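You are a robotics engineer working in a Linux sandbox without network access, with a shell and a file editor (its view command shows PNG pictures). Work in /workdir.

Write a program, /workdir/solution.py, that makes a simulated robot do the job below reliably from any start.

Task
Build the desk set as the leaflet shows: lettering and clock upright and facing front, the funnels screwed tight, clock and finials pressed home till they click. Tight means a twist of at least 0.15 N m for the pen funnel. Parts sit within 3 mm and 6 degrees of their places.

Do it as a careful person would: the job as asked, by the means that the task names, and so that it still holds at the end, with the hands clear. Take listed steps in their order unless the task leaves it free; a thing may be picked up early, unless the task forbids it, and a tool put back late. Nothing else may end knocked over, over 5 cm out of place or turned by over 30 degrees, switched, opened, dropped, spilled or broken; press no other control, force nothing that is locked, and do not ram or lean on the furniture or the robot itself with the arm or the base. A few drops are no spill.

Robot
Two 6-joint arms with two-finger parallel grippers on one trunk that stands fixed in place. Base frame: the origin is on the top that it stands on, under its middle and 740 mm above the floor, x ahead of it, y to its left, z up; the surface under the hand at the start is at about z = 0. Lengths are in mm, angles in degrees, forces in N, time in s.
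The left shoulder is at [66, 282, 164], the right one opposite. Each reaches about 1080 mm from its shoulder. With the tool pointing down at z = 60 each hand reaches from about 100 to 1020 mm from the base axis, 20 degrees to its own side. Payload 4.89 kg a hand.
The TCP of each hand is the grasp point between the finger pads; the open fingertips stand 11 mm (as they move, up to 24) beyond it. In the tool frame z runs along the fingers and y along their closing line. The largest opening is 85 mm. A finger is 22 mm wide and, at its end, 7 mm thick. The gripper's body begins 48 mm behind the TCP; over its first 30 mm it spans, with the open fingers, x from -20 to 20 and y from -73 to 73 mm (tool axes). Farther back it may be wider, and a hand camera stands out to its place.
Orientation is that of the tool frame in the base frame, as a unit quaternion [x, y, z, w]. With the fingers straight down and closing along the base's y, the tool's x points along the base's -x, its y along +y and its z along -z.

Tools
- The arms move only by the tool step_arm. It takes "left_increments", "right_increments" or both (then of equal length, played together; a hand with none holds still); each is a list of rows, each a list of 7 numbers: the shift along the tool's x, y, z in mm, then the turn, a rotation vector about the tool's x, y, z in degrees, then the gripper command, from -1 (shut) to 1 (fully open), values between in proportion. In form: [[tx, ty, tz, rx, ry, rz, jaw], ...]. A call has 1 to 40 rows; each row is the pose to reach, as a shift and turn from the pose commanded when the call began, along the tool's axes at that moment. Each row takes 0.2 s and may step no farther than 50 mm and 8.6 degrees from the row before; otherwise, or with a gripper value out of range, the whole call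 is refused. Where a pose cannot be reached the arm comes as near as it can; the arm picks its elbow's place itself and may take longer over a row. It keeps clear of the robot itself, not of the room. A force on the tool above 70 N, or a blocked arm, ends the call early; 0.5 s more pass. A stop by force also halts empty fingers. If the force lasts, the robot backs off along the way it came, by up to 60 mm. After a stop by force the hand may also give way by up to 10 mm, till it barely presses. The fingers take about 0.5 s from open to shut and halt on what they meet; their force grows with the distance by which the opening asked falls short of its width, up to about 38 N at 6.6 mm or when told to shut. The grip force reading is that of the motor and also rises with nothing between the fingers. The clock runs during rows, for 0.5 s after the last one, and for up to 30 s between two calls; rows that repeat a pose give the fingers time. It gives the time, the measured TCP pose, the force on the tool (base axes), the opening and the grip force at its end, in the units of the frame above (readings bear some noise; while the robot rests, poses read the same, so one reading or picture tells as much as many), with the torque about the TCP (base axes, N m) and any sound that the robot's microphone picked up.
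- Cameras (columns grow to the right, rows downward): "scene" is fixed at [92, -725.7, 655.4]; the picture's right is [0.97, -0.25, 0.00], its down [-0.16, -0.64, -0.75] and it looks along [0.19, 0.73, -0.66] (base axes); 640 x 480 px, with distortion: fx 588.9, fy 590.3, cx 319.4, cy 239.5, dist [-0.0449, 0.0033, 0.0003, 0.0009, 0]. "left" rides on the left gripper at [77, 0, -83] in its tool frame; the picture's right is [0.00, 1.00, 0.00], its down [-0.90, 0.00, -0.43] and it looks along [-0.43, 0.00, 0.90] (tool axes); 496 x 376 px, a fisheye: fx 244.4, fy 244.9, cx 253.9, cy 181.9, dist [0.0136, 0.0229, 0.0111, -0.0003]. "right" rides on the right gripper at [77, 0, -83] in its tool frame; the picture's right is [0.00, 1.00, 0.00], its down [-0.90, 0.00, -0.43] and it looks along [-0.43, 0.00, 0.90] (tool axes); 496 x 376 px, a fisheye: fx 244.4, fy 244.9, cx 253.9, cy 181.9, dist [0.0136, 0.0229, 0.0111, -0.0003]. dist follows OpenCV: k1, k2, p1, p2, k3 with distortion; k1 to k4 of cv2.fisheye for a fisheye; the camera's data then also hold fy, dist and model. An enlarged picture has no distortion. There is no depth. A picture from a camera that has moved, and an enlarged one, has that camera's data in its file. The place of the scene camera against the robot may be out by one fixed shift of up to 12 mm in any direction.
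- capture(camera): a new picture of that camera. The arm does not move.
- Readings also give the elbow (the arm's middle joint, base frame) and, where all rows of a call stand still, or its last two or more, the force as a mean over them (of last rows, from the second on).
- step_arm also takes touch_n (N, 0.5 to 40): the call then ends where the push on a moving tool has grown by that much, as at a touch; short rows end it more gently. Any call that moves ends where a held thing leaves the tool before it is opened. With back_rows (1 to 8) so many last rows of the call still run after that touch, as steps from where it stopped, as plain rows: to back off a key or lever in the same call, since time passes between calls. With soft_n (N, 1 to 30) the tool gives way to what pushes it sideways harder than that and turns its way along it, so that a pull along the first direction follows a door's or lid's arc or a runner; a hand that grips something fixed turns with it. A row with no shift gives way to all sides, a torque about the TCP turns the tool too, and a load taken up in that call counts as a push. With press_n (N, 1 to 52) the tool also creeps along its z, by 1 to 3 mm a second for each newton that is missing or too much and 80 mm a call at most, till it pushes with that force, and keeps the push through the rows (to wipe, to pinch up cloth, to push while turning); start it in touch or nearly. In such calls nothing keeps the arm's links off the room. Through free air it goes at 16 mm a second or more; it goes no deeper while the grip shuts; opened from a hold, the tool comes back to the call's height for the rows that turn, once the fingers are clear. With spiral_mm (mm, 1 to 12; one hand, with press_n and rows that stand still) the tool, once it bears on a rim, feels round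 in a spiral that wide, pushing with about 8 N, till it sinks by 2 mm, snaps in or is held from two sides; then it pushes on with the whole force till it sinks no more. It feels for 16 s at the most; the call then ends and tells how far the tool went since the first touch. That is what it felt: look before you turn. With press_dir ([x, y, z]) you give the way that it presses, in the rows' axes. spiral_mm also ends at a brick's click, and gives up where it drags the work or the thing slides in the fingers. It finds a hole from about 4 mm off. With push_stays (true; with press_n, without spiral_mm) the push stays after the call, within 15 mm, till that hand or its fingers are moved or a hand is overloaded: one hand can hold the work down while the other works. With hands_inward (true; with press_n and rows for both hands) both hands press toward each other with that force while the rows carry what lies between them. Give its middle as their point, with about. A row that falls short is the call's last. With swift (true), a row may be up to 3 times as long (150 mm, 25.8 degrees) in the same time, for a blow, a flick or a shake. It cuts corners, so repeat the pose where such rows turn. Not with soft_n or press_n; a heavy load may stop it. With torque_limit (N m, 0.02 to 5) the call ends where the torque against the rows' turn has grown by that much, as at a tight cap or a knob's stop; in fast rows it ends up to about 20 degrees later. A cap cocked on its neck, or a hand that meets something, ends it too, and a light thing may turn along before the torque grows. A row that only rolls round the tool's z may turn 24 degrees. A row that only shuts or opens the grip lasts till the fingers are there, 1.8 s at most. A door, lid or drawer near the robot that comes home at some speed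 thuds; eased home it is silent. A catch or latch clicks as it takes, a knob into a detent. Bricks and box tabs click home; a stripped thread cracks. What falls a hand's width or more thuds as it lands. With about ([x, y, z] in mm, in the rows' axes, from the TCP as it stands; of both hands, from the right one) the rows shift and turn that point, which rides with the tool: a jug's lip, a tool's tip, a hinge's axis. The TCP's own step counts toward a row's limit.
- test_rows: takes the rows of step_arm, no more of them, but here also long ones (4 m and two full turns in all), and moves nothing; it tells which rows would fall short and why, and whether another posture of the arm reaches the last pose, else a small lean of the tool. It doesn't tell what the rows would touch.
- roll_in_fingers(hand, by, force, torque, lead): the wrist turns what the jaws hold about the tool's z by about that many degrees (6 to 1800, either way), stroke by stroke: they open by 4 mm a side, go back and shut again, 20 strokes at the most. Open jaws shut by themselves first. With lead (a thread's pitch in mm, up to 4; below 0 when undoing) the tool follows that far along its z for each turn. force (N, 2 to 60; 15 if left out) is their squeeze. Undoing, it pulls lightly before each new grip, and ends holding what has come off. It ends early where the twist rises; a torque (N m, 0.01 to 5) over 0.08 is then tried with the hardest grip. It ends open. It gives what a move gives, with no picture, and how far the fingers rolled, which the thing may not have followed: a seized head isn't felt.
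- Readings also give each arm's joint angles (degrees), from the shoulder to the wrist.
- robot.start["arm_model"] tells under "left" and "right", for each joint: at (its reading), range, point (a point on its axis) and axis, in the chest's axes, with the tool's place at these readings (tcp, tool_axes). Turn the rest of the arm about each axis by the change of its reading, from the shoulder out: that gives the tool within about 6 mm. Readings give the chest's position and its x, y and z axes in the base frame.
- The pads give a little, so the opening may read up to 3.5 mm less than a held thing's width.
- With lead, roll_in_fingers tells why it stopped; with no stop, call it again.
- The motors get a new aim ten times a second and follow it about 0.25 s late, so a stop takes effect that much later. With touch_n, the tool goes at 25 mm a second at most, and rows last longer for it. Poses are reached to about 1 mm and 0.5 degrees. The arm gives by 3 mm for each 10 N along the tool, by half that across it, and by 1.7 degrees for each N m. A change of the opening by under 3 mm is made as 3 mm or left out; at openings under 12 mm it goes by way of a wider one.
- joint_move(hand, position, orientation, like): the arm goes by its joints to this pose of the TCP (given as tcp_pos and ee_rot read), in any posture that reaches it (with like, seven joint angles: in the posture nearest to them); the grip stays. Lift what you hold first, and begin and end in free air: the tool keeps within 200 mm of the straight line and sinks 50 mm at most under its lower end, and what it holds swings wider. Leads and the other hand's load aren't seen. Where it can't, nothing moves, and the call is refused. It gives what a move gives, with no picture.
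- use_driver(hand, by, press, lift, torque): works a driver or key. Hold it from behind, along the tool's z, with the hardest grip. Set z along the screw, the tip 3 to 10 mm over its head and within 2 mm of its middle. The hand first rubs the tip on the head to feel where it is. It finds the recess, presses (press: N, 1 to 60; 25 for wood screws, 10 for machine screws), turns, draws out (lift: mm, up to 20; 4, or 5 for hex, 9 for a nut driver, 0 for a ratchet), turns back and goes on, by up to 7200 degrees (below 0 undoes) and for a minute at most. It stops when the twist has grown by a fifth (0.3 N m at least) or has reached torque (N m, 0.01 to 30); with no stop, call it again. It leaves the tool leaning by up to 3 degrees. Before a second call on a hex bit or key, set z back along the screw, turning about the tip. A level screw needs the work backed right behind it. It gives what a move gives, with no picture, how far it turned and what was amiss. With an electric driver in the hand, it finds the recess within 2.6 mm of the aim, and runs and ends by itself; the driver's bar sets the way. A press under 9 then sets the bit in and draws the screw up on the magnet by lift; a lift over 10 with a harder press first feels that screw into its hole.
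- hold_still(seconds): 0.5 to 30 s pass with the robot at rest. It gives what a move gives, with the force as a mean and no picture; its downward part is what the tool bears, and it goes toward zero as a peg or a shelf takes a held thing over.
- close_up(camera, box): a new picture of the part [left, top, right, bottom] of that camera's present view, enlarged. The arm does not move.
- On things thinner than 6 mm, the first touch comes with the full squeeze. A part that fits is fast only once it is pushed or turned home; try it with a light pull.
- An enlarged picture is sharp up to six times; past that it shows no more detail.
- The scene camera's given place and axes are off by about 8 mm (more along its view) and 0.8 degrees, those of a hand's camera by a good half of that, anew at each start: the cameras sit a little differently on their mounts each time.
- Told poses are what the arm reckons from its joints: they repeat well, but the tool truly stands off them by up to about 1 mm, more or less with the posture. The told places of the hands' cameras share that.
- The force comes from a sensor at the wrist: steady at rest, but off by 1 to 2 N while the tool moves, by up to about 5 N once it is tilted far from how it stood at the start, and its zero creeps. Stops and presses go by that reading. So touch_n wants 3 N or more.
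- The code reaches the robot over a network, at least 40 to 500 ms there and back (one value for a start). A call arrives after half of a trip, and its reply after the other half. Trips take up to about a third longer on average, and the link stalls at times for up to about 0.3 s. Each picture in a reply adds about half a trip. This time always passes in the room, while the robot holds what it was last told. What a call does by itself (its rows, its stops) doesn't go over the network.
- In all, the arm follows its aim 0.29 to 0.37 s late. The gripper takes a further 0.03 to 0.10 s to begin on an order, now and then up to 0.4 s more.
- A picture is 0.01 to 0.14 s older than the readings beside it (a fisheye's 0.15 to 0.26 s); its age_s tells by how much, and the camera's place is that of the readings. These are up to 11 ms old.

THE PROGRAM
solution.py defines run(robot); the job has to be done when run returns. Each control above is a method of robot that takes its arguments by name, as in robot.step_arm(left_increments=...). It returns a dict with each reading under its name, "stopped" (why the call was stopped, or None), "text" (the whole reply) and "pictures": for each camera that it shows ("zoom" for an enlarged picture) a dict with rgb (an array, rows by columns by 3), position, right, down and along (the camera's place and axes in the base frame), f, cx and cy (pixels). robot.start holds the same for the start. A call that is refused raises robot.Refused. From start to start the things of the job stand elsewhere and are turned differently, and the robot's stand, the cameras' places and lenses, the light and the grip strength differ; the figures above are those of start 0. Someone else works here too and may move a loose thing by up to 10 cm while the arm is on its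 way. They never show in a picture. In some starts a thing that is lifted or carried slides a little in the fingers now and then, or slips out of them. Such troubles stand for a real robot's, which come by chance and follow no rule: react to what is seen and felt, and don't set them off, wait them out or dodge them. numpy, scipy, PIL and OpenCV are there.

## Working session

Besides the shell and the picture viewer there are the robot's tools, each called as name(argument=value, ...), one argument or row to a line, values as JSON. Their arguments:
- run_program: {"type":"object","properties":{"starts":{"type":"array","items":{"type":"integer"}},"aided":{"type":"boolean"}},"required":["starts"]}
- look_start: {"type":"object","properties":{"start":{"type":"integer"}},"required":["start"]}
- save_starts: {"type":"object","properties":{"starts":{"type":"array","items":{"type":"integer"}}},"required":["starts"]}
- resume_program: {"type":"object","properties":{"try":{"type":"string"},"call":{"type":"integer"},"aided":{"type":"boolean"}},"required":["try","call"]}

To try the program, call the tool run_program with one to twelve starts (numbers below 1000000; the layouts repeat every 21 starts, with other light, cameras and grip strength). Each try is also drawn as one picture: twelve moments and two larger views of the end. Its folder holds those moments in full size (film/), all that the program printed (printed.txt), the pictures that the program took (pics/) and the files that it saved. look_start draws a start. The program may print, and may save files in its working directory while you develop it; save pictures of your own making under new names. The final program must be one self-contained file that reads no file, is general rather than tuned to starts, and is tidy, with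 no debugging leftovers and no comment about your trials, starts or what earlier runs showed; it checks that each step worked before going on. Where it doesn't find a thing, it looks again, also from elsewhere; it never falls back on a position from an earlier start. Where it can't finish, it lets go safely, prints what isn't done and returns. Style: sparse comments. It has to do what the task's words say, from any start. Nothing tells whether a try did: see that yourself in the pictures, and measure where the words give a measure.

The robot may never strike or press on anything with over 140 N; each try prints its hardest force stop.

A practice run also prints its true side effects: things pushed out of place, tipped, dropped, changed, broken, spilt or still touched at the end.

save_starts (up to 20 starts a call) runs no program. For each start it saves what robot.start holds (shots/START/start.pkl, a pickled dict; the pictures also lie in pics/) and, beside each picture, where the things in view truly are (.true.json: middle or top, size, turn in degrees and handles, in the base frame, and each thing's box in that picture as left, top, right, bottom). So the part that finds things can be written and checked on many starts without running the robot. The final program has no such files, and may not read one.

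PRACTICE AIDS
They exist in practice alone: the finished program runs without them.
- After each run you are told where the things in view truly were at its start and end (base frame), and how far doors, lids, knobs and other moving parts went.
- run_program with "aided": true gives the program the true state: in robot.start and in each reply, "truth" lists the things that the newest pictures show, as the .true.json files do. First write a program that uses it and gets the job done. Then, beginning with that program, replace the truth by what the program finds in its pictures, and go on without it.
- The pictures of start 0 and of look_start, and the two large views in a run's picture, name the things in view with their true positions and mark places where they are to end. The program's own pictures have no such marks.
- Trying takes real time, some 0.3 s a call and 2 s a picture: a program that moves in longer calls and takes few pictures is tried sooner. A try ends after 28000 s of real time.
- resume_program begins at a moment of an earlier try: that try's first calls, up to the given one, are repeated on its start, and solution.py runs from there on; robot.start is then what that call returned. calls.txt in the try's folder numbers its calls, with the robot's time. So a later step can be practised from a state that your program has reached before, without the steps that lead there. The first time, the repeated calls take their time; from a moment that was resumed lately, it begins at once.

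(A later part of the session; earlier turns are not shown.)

```bash
cd /workdir; cat dev/p3_view.py dev/p4_kinds.py
```

```text
# ---------------------------------------------------------------- pictures

PLAIN, GOLD, WOOD, RED, GREEN, DARK, PALE, SLATE = range(8)


def ramp(value, low, high):
    return np.clip((value - low) / (high - low), 0, 1)


def table_colour(views):
    """The colour of the bare table, which fills most of these views."""
    pixels = np.vstack([v.rgb[::6, ::6].reshape(-1, 3) for v in views]).astype(float) + 1
    light = pixels.sum(1)
    pixels = pixels[light > np.percentile(light, 45)]
    return np.median(pixels / pixels[:, 1:2], axis=0) * np.median(pixels[:, 1])


class View:
    """An enlarged, undistorted picture with the pose of the tool that took it."""

    def __init__(self, picture, hand):
        self.rgb, self.f = picture['rgb'], picture['f']
        self.centre = np.array([picture['cx'], picture['cy']])
        axes = Rotation.from_matrix(np.c_[picture['right'], picture['down'], picture['along']]).as_matrix()
        told = frame(picture['position'], axes)
        hand.mounts.append(untwist(inv(hand.T @ LENS) @ told))
        self.tool = told @ inv(LENS @ twist(np.mean(hand.mounts[:18], axis=0)))
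        self.hand, self.width = hand, hand.width
        self.masks = {}

    @property
    def camera(self):
        return self.tool @ self.hand.lens

    def project(self, points, camera=None):
        c = apply(inv(self.camera if camera is None else camera), points)
        return self.centre + self.f * c[..., :2] / np.maximum(c[..., 2:], 1.0)

    def rays(self, uv):
        d = (np.asarray(uv, float) - self.centre) / self.f
        return unit(np.concatenate([d, np.ones(d.shape[:-1] + (1,))], -1) @ self.camera[:3, :3].T)

    def on_level(self, uv, z):
        d, o = self.rays(uv), self.camera[:3, 3]
        return o + d * (z - o[2]) / np.minimum(d[..., 2:], -1e-3)

    def scale(self, point):
        """Pixels to the millimetre at this point."""
        return self.f / max(apply(inv(self.camera), point)[2], 20)

    def shows(self, point, margin=0):
        uv = self.project(point)
        return np.all((uv > margin) & (uv < np.array(self.rgb.shape[1::-1]) - margin))

    @property
    def balanced(self):
        if 'rgb' not in self.masks:
            self.masks['rgb'] = cv2.GaussianBlur(self.rgb / self.hand.white, (0, 0), 0.8).astype(np.float32)
        return self.masks['rgb']

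    def mask(self, colour):
        """How much each pixel looks like this colour, from 0 to 255."""
        if colour not in self.masks:
            r, g, b = np.moveaxis(self.balanced + 0.05, 2, 0)
            warm, yellow, light = np.log(r / g), np.log(g / b), np.maximum(r, g) - 0.05
            gold = ramp(yellow - 1.3 * np.maximum(np.abs(warm - 0.07) - 0.07, 0), 0.07, 0.22)
            soft = {GOLD: gold,
                    WOOD: ramp(warm, 0.06, 0.17) * ramp(yellow, 0.01, 0.08) * (1 - gold),
                    RED: ramp(warm - yellow, 0.3, 0.65),
                    GREEN: ramp(-warm, 0.08, 0.24) * ramp(yellow, -0.02, 0.06),
                    DARK: ramp(-np.log(light + 0.02), 0.95, 1.35) * ramp(np.abs(warm), 0.3, 0.15),
                    PALE: ramp(np.minimum(g, b), 0.55, 0.95) * ramp(yellow, 0.3, 0.15),
                    SLATE: ramp(-yellow, 0.025, 0.065) * ramp(light, 0.95, 0.75) * ramp(np.abs(warm), 0.2, 0.12)}
            self.masks.update({k: np.uint8(255 * m) for k, m in soft.items()})
        return self.masks[colour]

    @property
    def fingers(self):
        if 'fingers' not in self.masks:
            self.masks['fingers'] = cover = np.zeros(self.rgb.shape[:2], np.uint8)
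            spheres = carried(self.tool, finger_beads(self.width))
            for uv, bead in zip(self.project(spheres[:, :3]), spheres):
                cv2.circle(cover, np.int32(uv).tolist(), int((bead[3] + 1.2) * self.scale(bead[:3])), 1, -1)
        return self.masks['fingers']


def snap(hand, points=None, box=None):
    """Takes a close-up that holds all the points, or the given box of the hand camera's picture."""
    optics = hand.optics
    rows, columns = optics['rgb'].shape[:2]
    if box is None:
        c = apply(inv(hand.T @ hand.lens), points)
        angle = np.arctan2(np.hypot(c[:, 0], c[:, 1]), c[:, 2])
        angle = angle * (1 + sum(k * angle ** (2 * i + 2) for i, k in enumerate(optics['dist'])))
        uv = [optics['cx'], optics['cy']] + optics['f'] * angle[:, None] * unit(c[:, :2])
        half = min(max(np.ptp(uv, axis=0).max() / 2, 36), rows / 2 - 1)
        middle = np.clip((uv.min(0) + uv.max(0)) / 2, half, [columns - 1 - half, rows - 1 - half])
        box = np.r_[middle - half, middle + half]
    picture = hand.robot.close_up(camera=hand.name, box=[int(v) for v in box])['pictures']['zoom']
    return View(picture, hand)


# ---------------------------------------------------------------- the things
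# A part's origin is the middle of its foot, z is up and -y is its front. The clock's z points out of its dial.

class Piece:
    """A convex part of a thing, or with a face a flat patch. Higher layers are drawn later; marks tell twin poses apart."""

    def __init__(self, colour, points, layer=0, face=None, trust=1.0, against=None, mark=False):
        self.colour, self.points, self.layer, self.face = colour, np.array(points, float), layer, face
        self.middle, self.trust, self.against, self.mark = self.points.mean(0), trust, against, mark


def lathe(*profile, sides=40):
    rim = np.array([heading(a) for a in np.arange(sides) * 360 / sides])
    return np.vstack([r * rim + z * Z for r, z in profile])


def ball(radius, z):
    return lathe(*[(radius * np.cos(a), z + radius * np.sin(a)) for a in np.linspace(-1.5, 1.5, 17)], sides=28)


def cuboid(low, high):
    return np.unique(np.array(list(itertools.product(*zip(low, high))), float), axis=0)


def plate(x, y, z, half_x, half_y):
    return cuboid((x - half_x, y - half_y, z), (x + half_x, y + half_y, z))


class Grip:
    """The tool's pose in a part's frame: the fingers close across the point, and their tips stand beyond it."""

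    def __init__(self, point, width, beyond, roll, tilt=0, aside=0.0, cost=0.0):
        self.tool = frame(point) @ turn(Z, roll) @ turn(Y, tilt) @ DOWN @ shift(aside, 0, beyond - tip(width))
        self.width, self.cost = width, cost


def corner_grip(point, width, roll, tilt, cost=0.0):
    """A slanting grip with the rounded corner of each pad that leads down the part's axis centred on the point."""
    return Grip(point, width, 4, roll, tilt, 7 * np.sign(tilt), cost)


def slantwise(width, heights, depths, rolls=(0, 180, 10, 190, -10, 170), cost=0.0):
    """Grips that suit a part both lying and standing: the pads' corners reach so deep past its axis when it lies."""
    return [Grip(z * Z + np.sign(tilt) * (4 - depth) * heading(roll), width, 4, roll, tilt, -7 * np.sign(tilt),
                 cost + abs(z - heights[0]) / 3 + 2 * (depths[0] - depth) + abs(wrap(roll, 90)))
            for z in heights for depth in depths for roll in rolls for tilt in (35, 45, 55, -35, -45)]


def crosswise(width, heights, depths, rolls=(0, 180, 10, 190, -10, 170)):
    """Grips that carry a lying part as it lies."""
    return [Grip((0, 0, z), width, beyond, roll, side * tilt,
                 cost=abs(z - heights[0]) / 2 + 2 * (depths[0] - beyond) + abs(wrap(roll, 90)) / 2 + abs(tilt - 90) / 4)
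            for z in heights for beyond in depths for roll in rolls for side in (1, -1) for tilt in (90, 70, 110, 130)]


def leaning(z, width, tilts):
    """Grips on a standing round part that has no room straight above it."""
    return [corner_grip((0, 0, z), width, roll, tilt, abs(tilt) / 5) for roll in range(0, 360, 20) for tilt in tilts]


def endwise(middle, length, depths):
    """Grips on both ends of a lying part."""
    grips = [Grip((0, 0, 0), length, beyond, roll, cost=15 - beyond) for beyond in depths for roll in (90, 270)]
    for grip in grips:
        grip.tool = shift(z=middle) @ turn(Y, 90) @ grip.tool
    return grips


class Kind:
    """What a thing looks like, the room it takes, how it may rest, and how it is held to fit it or to turn it."""

    def __init__(self, name, colours, pieces, blocks=None, ups=(Z,), twins=(), grips=(), turning=(), fixture=False):
        self.name, self.colours, self.pieces, self.fixture = name, colours, pieces, fixture
        self.points = np.vstack([p.points for p in pieces])
        self.low, self.high = self.points.min(0), self.points.max(0)
        self.middle, self.radius = (self.low + self.high) / 2, np.linalg.norm(self.high - self.low) / 2
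        self.blocks = blocks or [block(self.low, self.high)]
        self.round = len(self.blocks[0][1]) == 2
        self.rests = [self.resting(unit(np.array(up, float))) for up in ups]
        self.twins = [frame(self.middle) @ R @ frame(-self.middle) for R in (np.eye(4), *twins)]
        self.grips, self.turning = list(grips), list(turning)
        grid = [np.linspace(a + 2, b - 2, int((b - a) / 14) + 2) for a, b in zip(self.low, self.high)]
        self.beads = np.array([(*p, 2.0) for p in itertools.product(*grid)])

    def resting(self, up):
        """The pose on the level z = 0 with this direction of the part upward and its middle over the origin."""
        R = turn(unit(np.cross(up, Z)) if abs(up[2]) < 0.999 else Y, angle_between(up, Z))
        return moved(R, np.r_[-apply(R, self.middle)[:2], -apply(R, self.points)[:, 2].min()])


class Thing:
    def __init__(self, kind, T, sunk=-50.0, seat=None):
        self.kind, self.T, self.sunk, self.seat = kind, T, sunk, seat
        self.holder, self.settled, self.oriented = None, False, False

    @property
    def pieces(self):
        return [piece for piece in self.kind.pieces if self.oriented or not piece.mark]

    @property
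    def middle(self):
        return apply(self.T, self.kind.middle)

    def pose_in(self, view):
        return view.tool @ self.holder.held.pose if self.holder is view.hand else self.T

    def middle_in(self, view):
        return apply(self.pose_in(view), self.kind.middle)

    def blocks(self):
        return [(self.T @ T, half) for T, half in self.kind.blocks]


def socket(x, y, half_x, half_y):
    return [Piece(GOLD, plate(x, y, TOP, half_x + 1.15, half_y + 1.15), 1, Z),
            Piece(PLAIN, plate(x, y, TOP, half_x, half_y), 2, Z, against=GOLD)]


def slab(half_x, half_y, top):
    return [Piece(SLATE, cuboid((-half_x, -half_y, 0), (half_x, half_y, top)), trust=0.5),
            Piece(SLATE, plate(0, 0, top, half_x, half_y), 1, Z)]


TOP, STUD_TOP = 22.0, 39.0
CASE_AT, PILLARS_AT, STUDS_AT = (0, 26), [(-46, -34), (46, -34)], [(-88, 18), (88, 18)]
RACK_TOP, BOARD_TOP = 36.0, 12.0
ANY_ROLL, SQUARE = range(0, 360, 15), range(0, 360, 90)
HALF_TURNS = [turn(axis, 180) for axis in (X, Y, Z)]

FRAMES = socket(*CASE_AT, 29.4, 12.4) + socket(*PILLARS_AT[0], 8.17, 8.17) + socket(*PILLARS_AT[1], 8.17, 8.17)
SOCKETS = Kind('sockets', (GOLD, None), FRAMES, fixture=True)
BASE = Kind('base', (GREEN, None),
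            [Piece(GREEN, cuboid((-120, -58, 0), (120, 58, TOP)), trust=0.3), *FRAMES,
             *[Piece(PLAIN, lathe((3, TOP), (3, 37.8), (1.8, STUD_TOP)) + (*at, 0), 3, against=GREEN) for at in STUDS_AT]],
            [block((-120, -58, 0), (120, 58, TOP)), *[rod(3, TOP, STUD_TOP, *at) for at in STUDS_AT]], fixture=True)
RACK = Kind('rack', (SLATE, None), slab(55, 100, RACK_TOP), fixture=True)
BOARD = Kind('board', (SLATE, None), slab(55, 100, BOARD_TOP),
             [block((-55, -100, 0), (55, 100, BOARD_TOP)),
              *[rod(2.5, 0, top, x, y) for x in (-28, 28) for y, top in ((-70, 17), (0, 20), (70, 22))]], fixture=True)
NEXT_DOOR = Kind("neighbour's work", (SLATE, None), slab(105, 50, 37),
                 [block((-120, -58, 0), (120, 70, 38)), block((-110, -38, 0), (110, 70, 120)), block((-130, 55, 0), (200, 600, 170)),
                  block((-25, -45, 0), (310, 600, 12), shift(150) @ turn(Y, -60)), block((230, -45, 0), (400, 600, 200))],
                 fixture=True)
LEAFLET = Kind('leaflet', (GREEN, None),
               [Piece(GREEN, apply(shift(y=-96.5) @ turn(X, 60), cuboid((58.5, 15.3, 0), (196.7, 81.9, 0))))],
               [block((-213, 0, -12), (213, 310, 3), shift(y=-96.5) @ turn(X, 60)),
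                block((-213, -35, 0), (213, 100, 105)), block((-213, 20, 0), (213, 100, 205))], fixture=True)

CASE = Kind('clock case', (WOOD, None),
            [Piece(WOOD, cuboid((-28, -11, 0), (28, 11, 88))),
             Piece(WOOD, apply(shift(0, -11, 60) @ turn(X, 90), lathe((19.6, 0))), 1, -Y, mark=True)],
            ups=(-Y, Z, X), twins=HALF_TURNS,
            grips=[Grip((0, 0, 66), 56, 6, roll) for roll in (90, 270)],
            turning=slantwise(56, (56,), (8.5,), (90, 270)) + crosswise(56, (44, 28, 60), (7,), (90, 270))
            + slantwise(22, (56,), (20,), (0, 180)))
CLOCK = Kind('clock', (GOLD, PALE),
             [Piece(DARK, lathe((17.5, 0), (18.5, 1), (18.5, 7.5)), trust=0.3),
              Piece(GOLD, lathe((22.5, 7.5), (22.5, 14.8), (21, 17))),
              Piece(PALE, lathe((19, 17)), 1, Z, against=GOLD),
              Piece(RED, [(0, 9.9, 17), (-3, 17.1, 17), (3, 17.1, 17)], 2, Z, trust=2, mark=True)],
             [rod(22.5, 0, 17)],
             grips=[corner_grip((0, 0, 12.4), 45, 90 + roll, tilt, abs(tilt - 50) / 5 + abs(roll) / 4)
                    for roll in (0, 25, -25, 50, -50) for tilt in (35, 42, 50, 57, 63)],
             turning=[Grip((0, 0, 12), 45, 8, roll) for roll in ANY_ROLL] + leaning(6, 45, (20, -20, 35)))
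PILLAR = Kind('pillar', (GOLD, None),
              [Piece(GOLD, cuboid((-6.9, -6.9, 0), (6.9, 6.9, 52))),
               Piece(GOLD, plate(4.95, 0, 52, 1.95, 1.38), 1, Z, mark=True),
               Piece(GOLD, cuboid((6.9, -1.38, 18), (6.9, 1.38, 52)), 1, X, trust=0.5, mark=True),
               Piece(GOLD, lathe((2.8, 52), (2.8, 56.2), (1.55, 58)), 2)],
              [block((-7, -7, 0), (7, 7, 52)), rod(2.8, 52, 58)],
              ups=(Z, X), twins=[turn(Z, a) for a in (90, 180, 270)],
              grips=[Grip((0, 0, 42), 14, 10, roll, cost=2 * (roll % 180 > 0)) for roll in SQUARE],
              turning=slantwise(14, (36,), (5,), SQUARE) + crosswise(14, (27, 14, 40), (5,), SQUARE))
SIGN = Kind('sign', (DARK, None),
            [Piece(PLAIN, cuboid((-42.5, -1, 0), (42.5, 1, 34))),
             Piece(DARK, cuboid((-42.5, -1, 0), (42.5, -1, 34)), 1, -Y),
             Piece(PLAIN, plate(0, 0, 34, 42.5, 1), 2, Z)],
            ups=(-Y,), twins=[turn(Z, 180)],
            grips=[Grip((0, 0, 26), 2, 9, roll) for roll in (0, 180)])
FINIAL = Kind('finial', (GOLD, None),
              [Piece(GOLD, lathe((8, 0), (8, 8.85), (3.6, 11.3))), Piece(GOLD, ball(7.45, 17.4))],
              [rod(8, 0, 25)], ups=(Z, (1, 0, -0.05)),
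              grips=[Grip((0, 0, 6), 16, 4, roll) for roll in ANY_ROLL],
              turning=slantwise(16, (16.5, 19), (5.7, 3.7)) + crosswise(16, (11, 3, 20), (5.5, 2.5))
              + endwise(12.4, 25, (5.5, 2.5)) + leaning(6, 16, (20, -20, 35)))
ROSETTE = Kind('rosette', (GOLD, None),
               [Piece(GOLD, lathe((16, 0), (16, 6), (10, 8), (3.5, 9))), Piece(GOLD, lathe((3.46, 9)), 1, Z, trust=0.5)],
               [rod(16, 0, 9)], ups=(Z, (0.67, 0, 0.74)),
               grips=[Grip((0, 0, 4), 32, 3, roll) for roll in ANY_ROLL],
               turning=leaning(5.2, 32, (15, -15, 30, -30, 42, -42)))
FUNNEL = Kind('funnel', (DARK, GOLD),
              [Piece(DARK, lathe((9.2, 0), (11.57, 55.2))), Piece(GOLD, lathe((12, 55.2), (12, 60))),
               Piece(DARK, lathe((10.2, 60)), 1, Z, against=GOLD)],
              [rod(12, 0, 60)], ups=(Z, (1, 0, 0.045), (1, 0, 0.3), (1, 0, -0.2)),
              grips=[Grip((0, 0, 50), 24, 12, roll) for roll in ANY_ROLL],
              turning=slantwise(22, (44, 54, 32), (7.5, 4)) + crosswise(22, (36, 48, 22, 12), (7, 3.5))
              + endwise(30, 60, (7, 2)) + leaning(42, 24, (20, -20, 35)))
PEN = Kind('pen', (RED, None),
           [Piece(GOLD, lathe((0.6, 0), (4.4, 14))), Piece(RED, lathe((4.4, 14), (5.2, 30), (5.2, 68))),
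            Piece(GOLD, lathe((5.7, 68), (5.7, 72.5))), Piece(RED, lathe((5.2, 72.5), (2.7, 148), (1.2, 150)))],
           [rod(5.7, 0, 150)], ups=((1, 0, 0.0),),
           grips=[Grip((0, 0, 112), 8, 12, roll) for roll in ANY_ROLL] + slantwise(10, (96,), (3,), (0, 180), 20),
           turning=crosswise(11, (70, 45, 95), (4,)))
```

```bash
cd /workdir; cat dev/p4_sight.py dev/p4_tfind.py
```

```text
# ---------------------------------------------------------------- fitting outlines

HIDDEN, OWN = 255, 16


def sketch(view, camera, T, pieces, sunk):
    """The pieces' outlines in a view, in drawing order, as (piece, corners in the room, corners in the picture)."""
    eye, drawn = apply(inv(T), camera[:3, 3]), []
    for piece in sorted(pieces, key=lambda p: (p.layer, -np.linalg.norm(p.middle - eye))):
        if piece.face is not None and unit(eye - piece.middle) @ piece.face < 0.04:
            continue
        points = apply(T, piece.points)
        if points[:, 2].max() > sunk:
            points[:, 2] = np.maximum(points[:, 2], sunk)
            uv = np.clip(view.project(points, camera), -6000, 6000)
            hull = cv2.convexHull(np.float32(uv), returnPoints=False)[:, 0]
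            drawn.append((piece, points[hull], uv[hull]))
    return drawn


def paint(canvas, uv, value, origin=0):
    cv2.fillConvexPoly(canvas, np.int32(np.round((uv - origin) * 8)), int(value), cv2.LINE_8, 3)


def backdrop(view, thing, others):
    """The colours of other things behind this one, and where something stands before it."""
    behind = np.zeros(view.rgb.shape[:2], np.uint8)
    before = np.zeros_like(behind) if thing and thing.holder is view.hand else view.fingers.copy()
    eye = view.camera[:3, 3]
    depth = np.linalg.norm(thing.middle - eye) if thing and not thing.kind.fixture else np.inf
    for other in others:
        if other is not thing and not other.kind.fixture and view.shows(other.middle_in(view), -300):
            nearer = np.linalg.norm(other.middle_in(view) - eye) < depth
            for piece, _, uv in sketch(view, view.camera, other.pose_in(view), other.pieces, other.sunk):
                paint(*((before, uv, 1) if nearer else (behind, uv, piece.colour)))
    return behind, cv2.dilate(before, np.ones((5, 5), np.uint8))


def outline(view, camera, T, thing, scene):
    """Points on each piece's visible edges: in the room, in the picture, their normals, and if the colour ends there."""
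    drawn = sketch(view, camera, T, thing.pieces, thing.sunk)
    canvas, colours = scene[0].copy(), np.arange(256)
    for k, (piece, _, uv) in enumerate(drawn):
        paint(canvas, uv, OWN + k)
        colours[OWN + k] = piece.colour
    canvas[scene[1] > 0] = HIDDEN
    canvas = np.pad(canvas[4:-4, 4:-4], 4, constant_values=HIDDEN)
    found = []
    for k, (piece, points, uv) in enumerate(drawn):
        sides = np.roll(uv, -1, 0) - uv
        ends = np.r_[0, np.cumsum(np.linalg.norm(sides, axis=1))]
        if ends[-1] < 12:
            continue
        count = int(np.clip(ends[-1] / 6, 16, 240))
        along = (np.arange(count) + 0.5) * ends[-1] / count
        side = np.searchsorted(ends, along) - 1
        share = ((along - ends[side]) / np.diff(ends)[side])[:, None]
        P = points[side] + share * (np.roll(points, -1, 0) - points)[side]
        at, normal = view.project(P, camera), unit(sides[side][:, ::-1] * [1, -1])
        normal *= np.sign(dot(normal, at - uv.mean(0)))
        inner, outer = (canvas[tuple(np.clip(np.round(at + s * normal).astype(int), 0, len(canvas) - 1).T[::-1])]
                        for s in (-1.4, 1.8))
        border = colours[outer] != piece.colour
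        keep = (inner == OWN + k) & (outer < OWN + k) & (P[:, 2] > thing.sunk + 0.3)
        keep &= border | (piece.colour == PLAIN) | (piece.face is not None)
        if keep.any():
            found.append((piece, P[keep], at[keep], normal[keep], border[keep]))
    return found


def find_edges(view, piece, at, normal, border, reach):
    """For each point, the way in pixels to the edge along its normal, and how surely it is that edge."""
    half = int(np.ceil(reach)) + 4
    steps = np.arange(-half, half + 1.0)
    u, v = np.float32(at.T[:, :, None] + normal.T[:, :, None] * steps)
    colour = cv2.remap(view.balanced, u, v, cv2.INTER_LINEAR, borderMode=cv2.BORDER_REPLICATE)
    slope = np.linalg.norm(colour[:, 4:-2] - colour[:, 2:-4], axis=2)
    sure = ramp(slope, 0.015, 0.06)
    if piece.colour != PLAIN or piece.against:
        like = cv2.remap(view.mask(piece.against or piece.colour), u, v, cv2.INTER_LINEAR, borderMode=cv2.BORDER_REPLICATE)
        like = like / (-255 if piece.against else 255)
        drop = np.maximum(like[:, :-6] - like[:, 6:], like[:, 1:-5] - like[:, 5:-1])
        sure = sure * np.where(border[:, None] | bool(piece.against), np.clip(2 * drop + 0.1, 0.02, 1), 1)
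    score = np.sqrt(slope) * sure * np.exp(-0.7 * (steps[3:-3] / max(reach, 2)) ** 2)
    rows, best = np.arange(len(at)), np.clip(score.argmax(1), 1, score.shape[1] - 2)
    for _ in range(2):
        best = np.clip(best + np.argmax([slope[rows, best + d] for d in (-1, 0, 1)], 0) - 1, 1, score.shape[1] - 2)
    a, b, c = (slope[rows, best + d] for d in (-1, 0, 1))
    return steps[3 + best] + np.clip(0.5 * (c - a) / np.maximum(2 * b - a - c, 1e-6), -1, 1), sure[rows, best]


def fit(thing, views, spread, others=(), reaches=(5, 3, 1.5, 0.8, 0.6), axes=np.eye(3), loose=0.25):
    """The pose that lays the thing's edges on those in the views, and the share of edges that were found.

    spread tells how far the pose may be from the thing's present one (three shifts and three turns about the axes).
    loose is how far each view but the last may be off. In each view the outline may also be a little fat or lean.
    """
    T, centre = thing.T.copy(), thing.kind.middle
    scenes = [backdrop(v, thing, others) for v in views]
    both = np.kron(np.eye(2), axes)
    give = np.array([[loose, loose, 0.12]] * (len(views) - 1) + [[0.05, 0.05, 0.12]])
    prior = np.diag(np.r_[np.zeros(6), give.ravel() ** -2.0])
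    prior[:6, :6] = both @ np.diag(np.array(spread, float) ** -2) @ both.T
    slips, shares = np.zeros((len(views), 3)), []
    for reach in reaches:
        middle = apply(T, centre)
        H, shares = prior.copy(), []
        g = -prior @ np.r_[middle - thing.middle, rotvec(T @ inv(thing.T)), slips.ravel()]
        for k, view in enumerate(views):
            across = np.linalg.svd(unit(middle - view.camera[:3, 3])[None])[2][1:]
            camera, scale = moved(view.camera, -slips[k, :2] @ across), view.scale(middle)
            rows = []
            for piece, P, at, normal, border in outline(view, camera, T, thing, scenes[k]):
                way, sure = find_edges(view, piece, at, normal, border, max(reach * scale, 2))
                m = np.c_[normal, -dot(normal, at - view.centre) / view.f] @ camera[:3, :3].T
                fat = np.full(len(P), 1.0 if piece.face is None else 0.0)
                error = way * apply(inv(camera), P)[:, 2] / view.f - fat * slips[k, 2]
                rows.append(np.c_[m, np.radians(np.cross(P - middle, m)), m @ across.T, fat, error, sure, 0 * fat + piece.trust])
            if not rows:
                continue
            rows = np.vstack(rows)
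            J, (error, sure, trust) = rows[:, :9], rows[:, 9:].T
            noise = 0.07 + 0.35 / scale
            weight = trust * sure / (1 + (error / max(0.45 * reach, 2 * noise)) ** 2) * min(1, 25 / len(rows)) / noise ** 2
            own = np.r_[0:6, 6 + 3 * k:9 + 3 * k]
            H[np.ix_(own, own)] += J.T @ (J * weight[:, None])
            g[own] += J.T @ (weight * error)
            shares.append(np.average((sure > 0.35) * (np.abs(error) < 0.2 + 1.3 / scale), weights=trust) * min(1, len(rows) / 12))
        step = np.linalg.solve(H, g)
        T = frame(middle + step[:3]) @ turn(step[3:6], 1) @ frame(-middle) @ T
        slips += step[6:].reshape(-1, 3)
    return T, float(np.mean(sorted(shares)[len(shares) // 3:])) if shares else 0.0


def stencil(view, thing, T, scene=None):
    """Weights that pick out the thing's main colour at this pose: their corner, the weights, and the colours drawn."""
    drawn = sketch(view, view.camera, T, thing.pieces, thing.sunk)
    corners = np.vstack([uv for _, _, uv in drawn])
    rim = int(np.clip(2.0 * view.scale(T[:3, 3]), 2, 8))
    low = np.clip(corners.min(0) - rim - 2, 0, len(view.rgb)).astype(int)
    high = np.clip(corners.max(0) + rim + 3, 0, len(view.rgb)).astype(int)
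    if np.prod(high - low) < 0.6 * np.prod(np.ptp(corners, axis=0)) + 20:
        return None
    window = np.s_[low[1]:high[1], low[0]:high[0]]
    canvas = np.zeros(high[::-1] - low[::-1], np.uint8) if scene is None else scene[0][window].copy()
    for piece, _, uv in drawn:
        paint(canvas, uv, OWN + piece.colour, low)
    key = thing.kind.colours[0]
    whole = np.count_nonzero(canvas == OWN + key)
    if scene is not None:
        canvas[scene[1][window] > 0] = HIDDEN
    inside = canvas == OWN + key
    if np.count_nonzero(inside) < max(0.4 * whole, 8):
        return None
    border = cv2.dilate(np.uint8(inside), np.ones((2 * rim + 1,) * 2, np.uint8)).astype(bool)
    border &= (canvas % OWN != key) & (canvas != HIDDEN) & (canvas != OWN + PLAIN)
    return window, np.float32(inside / inside.sum() - border / max(border.sum(), 1)) / 255, canvas


def cover(view, thing, T, scene=None):
    """How well the thing's colours at this pose fill their places in the view and end there; None if it is out of sight."""
    found = stencil(view, thing, T, scene)
    if found is None:
        return None
    window, weights, canvas = found
    key, second = thing.kind.colours
    score = float(np.sum(view.mask(key)[window] * weights))
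    if second and np.any(canvas == OWN + second):
        score *= 0.3 + 0.7 * ramp(view.mask(second)[window][canvas == OWN + second].mean(), 30, 170)
    return score


def notch_seen(T, view):
    """How much the view differs between just inside and just outside the slot in a pillar's top."""
    points = apply(T, [[(r, side * y, 52) for r in np.linspace(3.8, 6.2, 6) for side in (1, -1)] for y in (0.85, 1.95)])
    inside, outside = np.log(0.1 + cv2.remap(view.balanced[..., 1], np.float32(view.project(points)), None, cv2.INTER_LINEAR))
    return abs(np.mean(outside - inside))


def marks_seen(thing, T, views, others):
    """How clearly the views show the thing's flat marks where this pose puts them."""
    total = 0.0
    for view in views:
        scale = view.scale(thing.middle)
        for piece, _, at, normal, border in outline(view, view.camera, T, thing, backdrop(view, thing, others)):
            if piece.face is not None:
                way, sure = find_edges(view, piece, at, normal, border, 2)
                found = sure * (np.abs(way) < 1.2 + 0.2 * scale)
                total += piece.trust * min(scale, 3) * (found.mean() - 0.4) * min(1, len(at) / 12)
    return total


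def calibrate(hand, base, views):
    """Finds where the hand's camera truly sits from its views of the base's sockets; returns the base's pose."""
    corners = np.vstack([p.points for p in FRAMES[::2]])
    seen = []
    for view in views:
        marks = Thing(SOCKETS, base.T)
        marks.T = fit(marks, [view], (9, 9, 5, 0.3, 0.3, 2), reaches=(10, 8, 5, 3, 1.5))[0]
        T, share = fit(marks, [view], (5, 5, 5, 2, 2, 2), reaches=(1.5, 1, 0.6, 0.6))
        if share > 0.6:
            seen.append((view, view.project(apply(T, corners))))
    if len(seen) < 4:
        raise Trouble(f'the {hand.name} camera does not see the sockets well enough')
    spread = np.r_[50, 50, 0.7, 0.15, 0.15, 10, 4, 4, 4, 0.5, 0.5, 0.5, np.tile([0.15, 0.15, 0.15, 0.06, 0.06, 0.06], len(seen))]
    level = upright(base.T[:3, 3] * [1, 1, 0], yaw_of(base.T))

    def errors(x):
        points, lens = apply(level @ twist(x[:6]), corners), LENS @ twist(x[6:12])
        return np.concatenate([x / spread] + [(v.project(points, v.tool @ twist(off) @ lens) - uv).ravel() / 0.12
                                              for (v, uv), off in zip(seen, x[12:].reshape(-1, 6))])

    x = least_squares(errors, np.zeros(len(spread)), max_nfev=12).x
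    hand.lens = LENS @ twist(x[6:12])
    return level @ twist(x[:6])


# ---------------------------------------------------------------- finding things

CELL, MARGIN = 4.0, 50
PLAN = np.stack(np.meshgrid(np.arange(-56, 700, CELL), np.arange(-720, 720, CELL), [0.0], indexing='ij'), -1)[:, :, 0]
LEVEL = (8, 8, 1, 0.3, 0.3, 6)
WIDE = (14, 10, 7, 5, 3, 2, 1.5)


def from_above(views, layer, z):
    """The mean over all views of one of their layers, laid out on the plan at height z."""
    total, seen = np.zeros((2,) + PLAN.shape[:2], np.float32)
    for view in views:
        uv = np.float32(view.project(PLAN + z * Z))
        weight = cv2.remap(np.float32(view.fingers == 0), uv, None, cv2.INTER_NEAREST)
        total += weight * cv2.remap(np.float32(layer(view)), uv, None, cv2.INTER_LINEAR)
        seen += weight
    return total / np.maximum(seen, 1)


def oblongs(plan, half_x, half_y, count):
    """The places and turns at which the plan holds an oblong of this size, best first."""
    steps = np.arange(-36, 37) * CELL
    around = np.stack(np.meshgrid(steps, steps, [0.0], indexing='ij'), -1)[:, :, 0]
    scores = []
    for yaw in range(0, 180, 5):
        out = (np.abs(apply(turn(Z, -yaw), around)[..., :2]) - (half_x, half_y)).max(-1)
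        inside, border = out < 0, (out > 2) & (out < 16)
        scores.append(cv2.filter2D(plan, -1, np.float32(inside / inside.sum() - border / border.sum()), borderType=cv2.BORDER_CONSTANT))
    yaws, best, found = 5 * np.argmax(scores, 0), np.max(scores, 0) / 255, []
    for _ in range(count):
        at = np.unravel_index(best.argmax(), best.shape)
        found.append((float(best[at]), upright(PLAN[at], yaws[at])))
        best[(np.abs(apply(inv(found[-1][1]), PLAN)[..., :2]) < (half_x + 45, half_y + 45)).all(-1)] = -1
    return found


def best_views(views, point, count):
    def worth(view):
        return view.scale(point) * unit(view.camera[:3, 3] - point)[2] * (0.2 + view.shows(point, 60))

    return sorted([v for v in views if v.shows(point, 8)], key=worth)[-count:]


def agreement(thing, views, scenes=None):
    """The mean cover in the views that show the thing, without the worst third."""
    scores = [cover(v, thing, thing.T, scenes and scenes[v]) for v in best_views(views, thing.middle, 6)]
    scores = sorted(s for s in scores if s is not None)
    return float(np.mean(scores[len(scores) // 3:])) * (1 if len(scores) > 1 or len(views) < 2 else 0.75) if scores else 0.0


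def laid_on(thing, views, spread=LEVEL, reaches=WIDE, others=()):
    """Fits the thing to survey views; returns the share of its edges that were found."""
    chosen = best_views(views, thing.middle, 4)
    if not chosen:
        return 0.0
    thing.T, share = fit(thing, chosen, spread, others, reaches, loose=1.0)
    if thing.kind.fixture:
        thing.T = upright(thing.T[:3, 3] * [1, 1, 0], yaw_of(thing.T))
    return share


def find_base(views):
    score, T = oblongs(from_above(views, lambda v: v.mask(GREEN), 18), 120, 58, 1)[0]
    if score < 0.3:
        return None
    ways = [Thing(BASE, T @ turn(Z, a)) for a in (0, 180)]
    for base in ways:
        laid_on(base, views)
    marks = [fit(Thing(SOCKETS, b.T), best_views(views, b.middle, 4), LEVEL, reaches=(6, 4, 3, 2, 1), loose=3)[1] for b in ways]
    return ways[int(np.argmax(marks))]


def find_leaflet(views, base):
    plan = from_above(views, lambda v: v.mask(GREEN), 42)
    plan[(np.abs(apply(inv(base.T), PLAN)[..., :2]) < (150, 90)).all(-1)] = 0
    best = 0.35, None
    for _, T in oblongs(plan, 69, 17, 3):
        T = T @ turn(Z, 180 * (T[:3, 1] @ T[:3, 3] < 0))
        leaflet = Thing(LEAFLET, T @ frame(-LEAFLET.middle * [1, 1, 0]))
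        best = max(best, (laid_on(leaflet, views) * min(1, 2 * agreement(leaflet, views)), leaflet), key=lambda b: b[0])
    return best[1]


def rack_load(rack, views):
    """The parts that stand in the rack's holes, each with its score."""
    homes = [(PILLAR, (x, -75, 22)) for x in (-28, 28)] + [(PEN, (x, 75, 6)) for x in (-28, 28)]
    load = [Thing(kind, rack.T @ frame(at), RACK_TOP, rack) for kind, at in homes]
    for thing in load:
        lean = 3 if thing.kind is PEN else 0.3
        laid_on(thing, views, (5, 5, 0.3, lean, lean, 0.3), WIDE[1:])
    return [(agreement(thing, views), thing) for thing in load]


def find_stands(views):
    """The rack with its load, the board and the neighbours' racks: all are slate blocks of much the same size."""
    stands, found = [], []
    for score, T in oblongs(from_above(views, lambda v: v.mask(SLATE), 24), 55, 100, 6):
        if score > 0.27 and np.linalg.norm(T[:3, 3]) > 90:
            rack, board = Thing(RACK, T), Thing(BOARD, T)
            shares = [laid_on(stand, views) * score for stand in (rack, board)]
            loads = [rack_load(Thing(RACK, rack.T @ turn(Z, a)), views) for a in (0, 180)]
            load = max(loads, key=lambda scored: sum(s for s, _ in scored))
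            stands.append(dict(T=T, rack=np.mean([s for s, _ in load]), load=load, board=shares[1], thing=board))
    stands.sort(key=lambda stand: stand['rack'])
    if stands and stands[-1]['rack'] > 0.3:
        load = stands.pop()['load']
        rack = load[0][1].seat
        found += [rack, Thing(SIGN, rack.T @ shift(z=24), RACK_TOP, rack)] + [thing for score, thing in load if score > 0.3]
    stands.sort(key=lambda stand: stand['board'])
    if stands and stands[-1]['board'] > 0.3:
        found.append(stands.pop()['thing'])
    for x, y, _ in (stand['T'][:3, 3] for stand in stands):
        found.append(Thing(NEXT_DOOR, shift(x, y) @ np.diag([1, np.sign(y), 1, 1])))
    return found


def support(things, point):
    """The height of what lies under a point, and the fixture that it belongs to."""
    for thing in things:
        if thing.kind in (BASE, RACK, BOARD):
            T, half = thing.blocks()[0]
            if np.all(np.abs(apply(inv(T), point)[:2]) < half[:2] + 2):
                return 2 * half[2], thing
    return 0.0, None


def guesses_at(kind, view, uv, things):
    """Ways in which a thing of this kind may rest so that its middle shows at this pixel."""
    for level in (0.0, BOARD_TOP, TOP, RACK_TOP):
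        for rest in kind.rests:
            middle = view.on_level(uv, level + apply(rest, kind.middle)[2])
            if any(support(things, middle + reach * heading(a))[0] == level for reach, a in ((0, 0), *zip([18] * 4, (0, 90, 180, 270)))):
                spun = kind.round and abs(rest[2, 2]) > 0.99
                for yaw in (0,) if spun else range(0, 360 if kind.round else 180, 20 if kind.radius < 40 else 12):
                    yield upright(np.r_[middle[:2], level], yaw) @ rest


def centred(view, like, thing, T, scene):
    """Slides the pose level to where it covers its colour best; returns the cover and the pose."""
    found = stencil(view, thing, T, scene)
    if found is None:
        return 0.0, T
    middle = apply(T, thing.kind.middle)
    reach = int(min(min(thing.kind.radius, 20) * 0.6 * view.scale(middle), MARGIN))
    window = tuple(slice(side.start + MARGIN - reach, side.stop + MARGIN + reach) for side in found[0])
    _, score, _, best = cv2.minMaxLoc(cv2.matchTemplate(like[window], found[1], cv2.TM_CCORR))
    return score, moved(T, view.on_level(view.project(middle) + best - reach, middle[2]) - middle)


def barred(things, point):
    """Whether no part of the set can be at this point."""
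    blocks = [b for t in things if t.kind in (LEAFLET, NEXT_DOOR) for b in t.blocks()] + TRUNK
    inside = np.all((point > PLAN[0, 0] - 10)[:2] & (point < PLAN[-1, -1])[:2])
    return not inside or block_gap(blocks, np.r_[point, 0.0][None]) < 2


def candidates(kind, views, things):
    """Things of this kind that the views may show besides the known ones, each with its score."""
    scenes = {view: backdrop(view, None, things) for view in views}
    likes = {view: view.mask(kind.colours[0]) * (scenes[view][1] == 0) for view in views}
    size = np.prod(np.sort(kind.high - kind.low)[1:])
    patches = []
    for view in views:
        like = cv2.morphologyEx(np.uint8(likes[view] > 110), cv2.MORPH_CLOSE, np.ones((3, 3)))
        _, _, stats, centres = cv2.connectedComponentsWithStats(like)
        for (*_, area), uv in zip(stats[1:], centres[1:]):
            point, steep = view.on_level(uv, 15), -view.rays(uv)[2]
            if steep > 0.5 and 0.08 < area / view.scale(point) ** 2 / size < 3 and not barred(things, point):
                patches.append((steep * view.scale(point) * (0.3 + view.shows(point, 30)), view, uv))
    found, probe = [], Thing(kind, np.eye(4))
    for _, view, uv in sorted(patches, key=lambda p: -p[0]):
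        if sum(np.linalg.norm(view.project(t.middle) - uv) < 0.4 * kind.radius * view.scale(t.middle) for _, t in found) > 2:
            continue
        like = np.pad(np.float32(likes[view]), MARGIN)
        tried = sorted((centred(view, like, probe, T, scenes[view]) for T in guesses_at(kind, view, uv, things)), key=lambda g: -g[0])
        scored = [(agreement(t, views, scenes), t) for t in (Thing(kind, T) for score, T in tried[:8] if score > 0.3)]
        for score, thing in sorted(scored, key=lambda s: -s[0])[:2]:
            if score > 0.2:
                flat = np.abs(thing.T[2, :3]).max() > 0.9999
                share = laid_on(thing, views, (4, 4, 1, 1, 1, 10) if flat else (4, 4, 3, 8, 8, 10), (4, 3, 2, 1.5, 1), things)
                found.append((agreement(thing, views, scenes) * (0.5 + 0.5 * share), thing))
    return found


def find_parts(wanted, views, things):
    """Finds as many of the wanted kinds (a list, with repeats) as the views show."""
    wanted, found = list(wanted), []
    scored = [c for kind in dict.fromkeys(wanted) for c in candidates(kind, views, things)]
    for score, thing in sorted(scored, key=lambda c: -c[0]):
        taken = block_gap([b for t in found for b in t.blocks()], np.r_[thing.middle, 0.0][None]) < 3
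        if score > 0.3 and thing.kind in wanted and not taken and not barred(things, thing.middle):
            thing.seat = support(things, thing.middle)[1]
            wanted.remove(thing.kind)
            found.append(thing)
    return found


def settle(thing, things):
    """Sets a pose that is nearly a plain rest exactly so; of a lying round thing it turns the x axis upward."""
    kind, middle = thing.kind, thing.middle
    R = thing.T[:3, :3]
    if kind.round and abs(R[2, 2]) < 0.95:
        y = unit(np.cross(R[:, 2], Z))
        R = np.c_[np.cross(y, R[:, 2]), y, R[:, 2]]
    thing.T = frame(middle - R @ kind.middle, R)
    level = support(things, middle)[0]
    for rest, twin in itertools.product(kind.rests[:3 if kind is CASE else 2 - (kind is ROSETTE)], kind.twins):
        up = R @ (rest @ twin)[2, :3]
        height = level + apply(rest, kind.middle)[2]
        if angle_between(up, Z) < 5 and abs(middle[2] - height) < 2.5:
            R = turn(unit(np.cross(up, Z)), angle_between(up, Z))[:3, :3] @ R
            thing.T = frame(np.r_[middle[:2], height] - R @ kind.middle, R)
            return True
    return False


def orient_board(things):
    """The board's short pegs are at the finials' end."""
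    for board in [t for t in things if t.kind is BOARD]:
        ends = [apply(inv(board.T), t.middle)[1] * (1 if t.kind is FUNNEL else -1) for t in things
                if t.kind in (FINIAL, FUNNEL) and support(things, t.middle)[1] is board]
        board.T = board.T @ turn(Z, 180 * (sum(ends) < 0))
```

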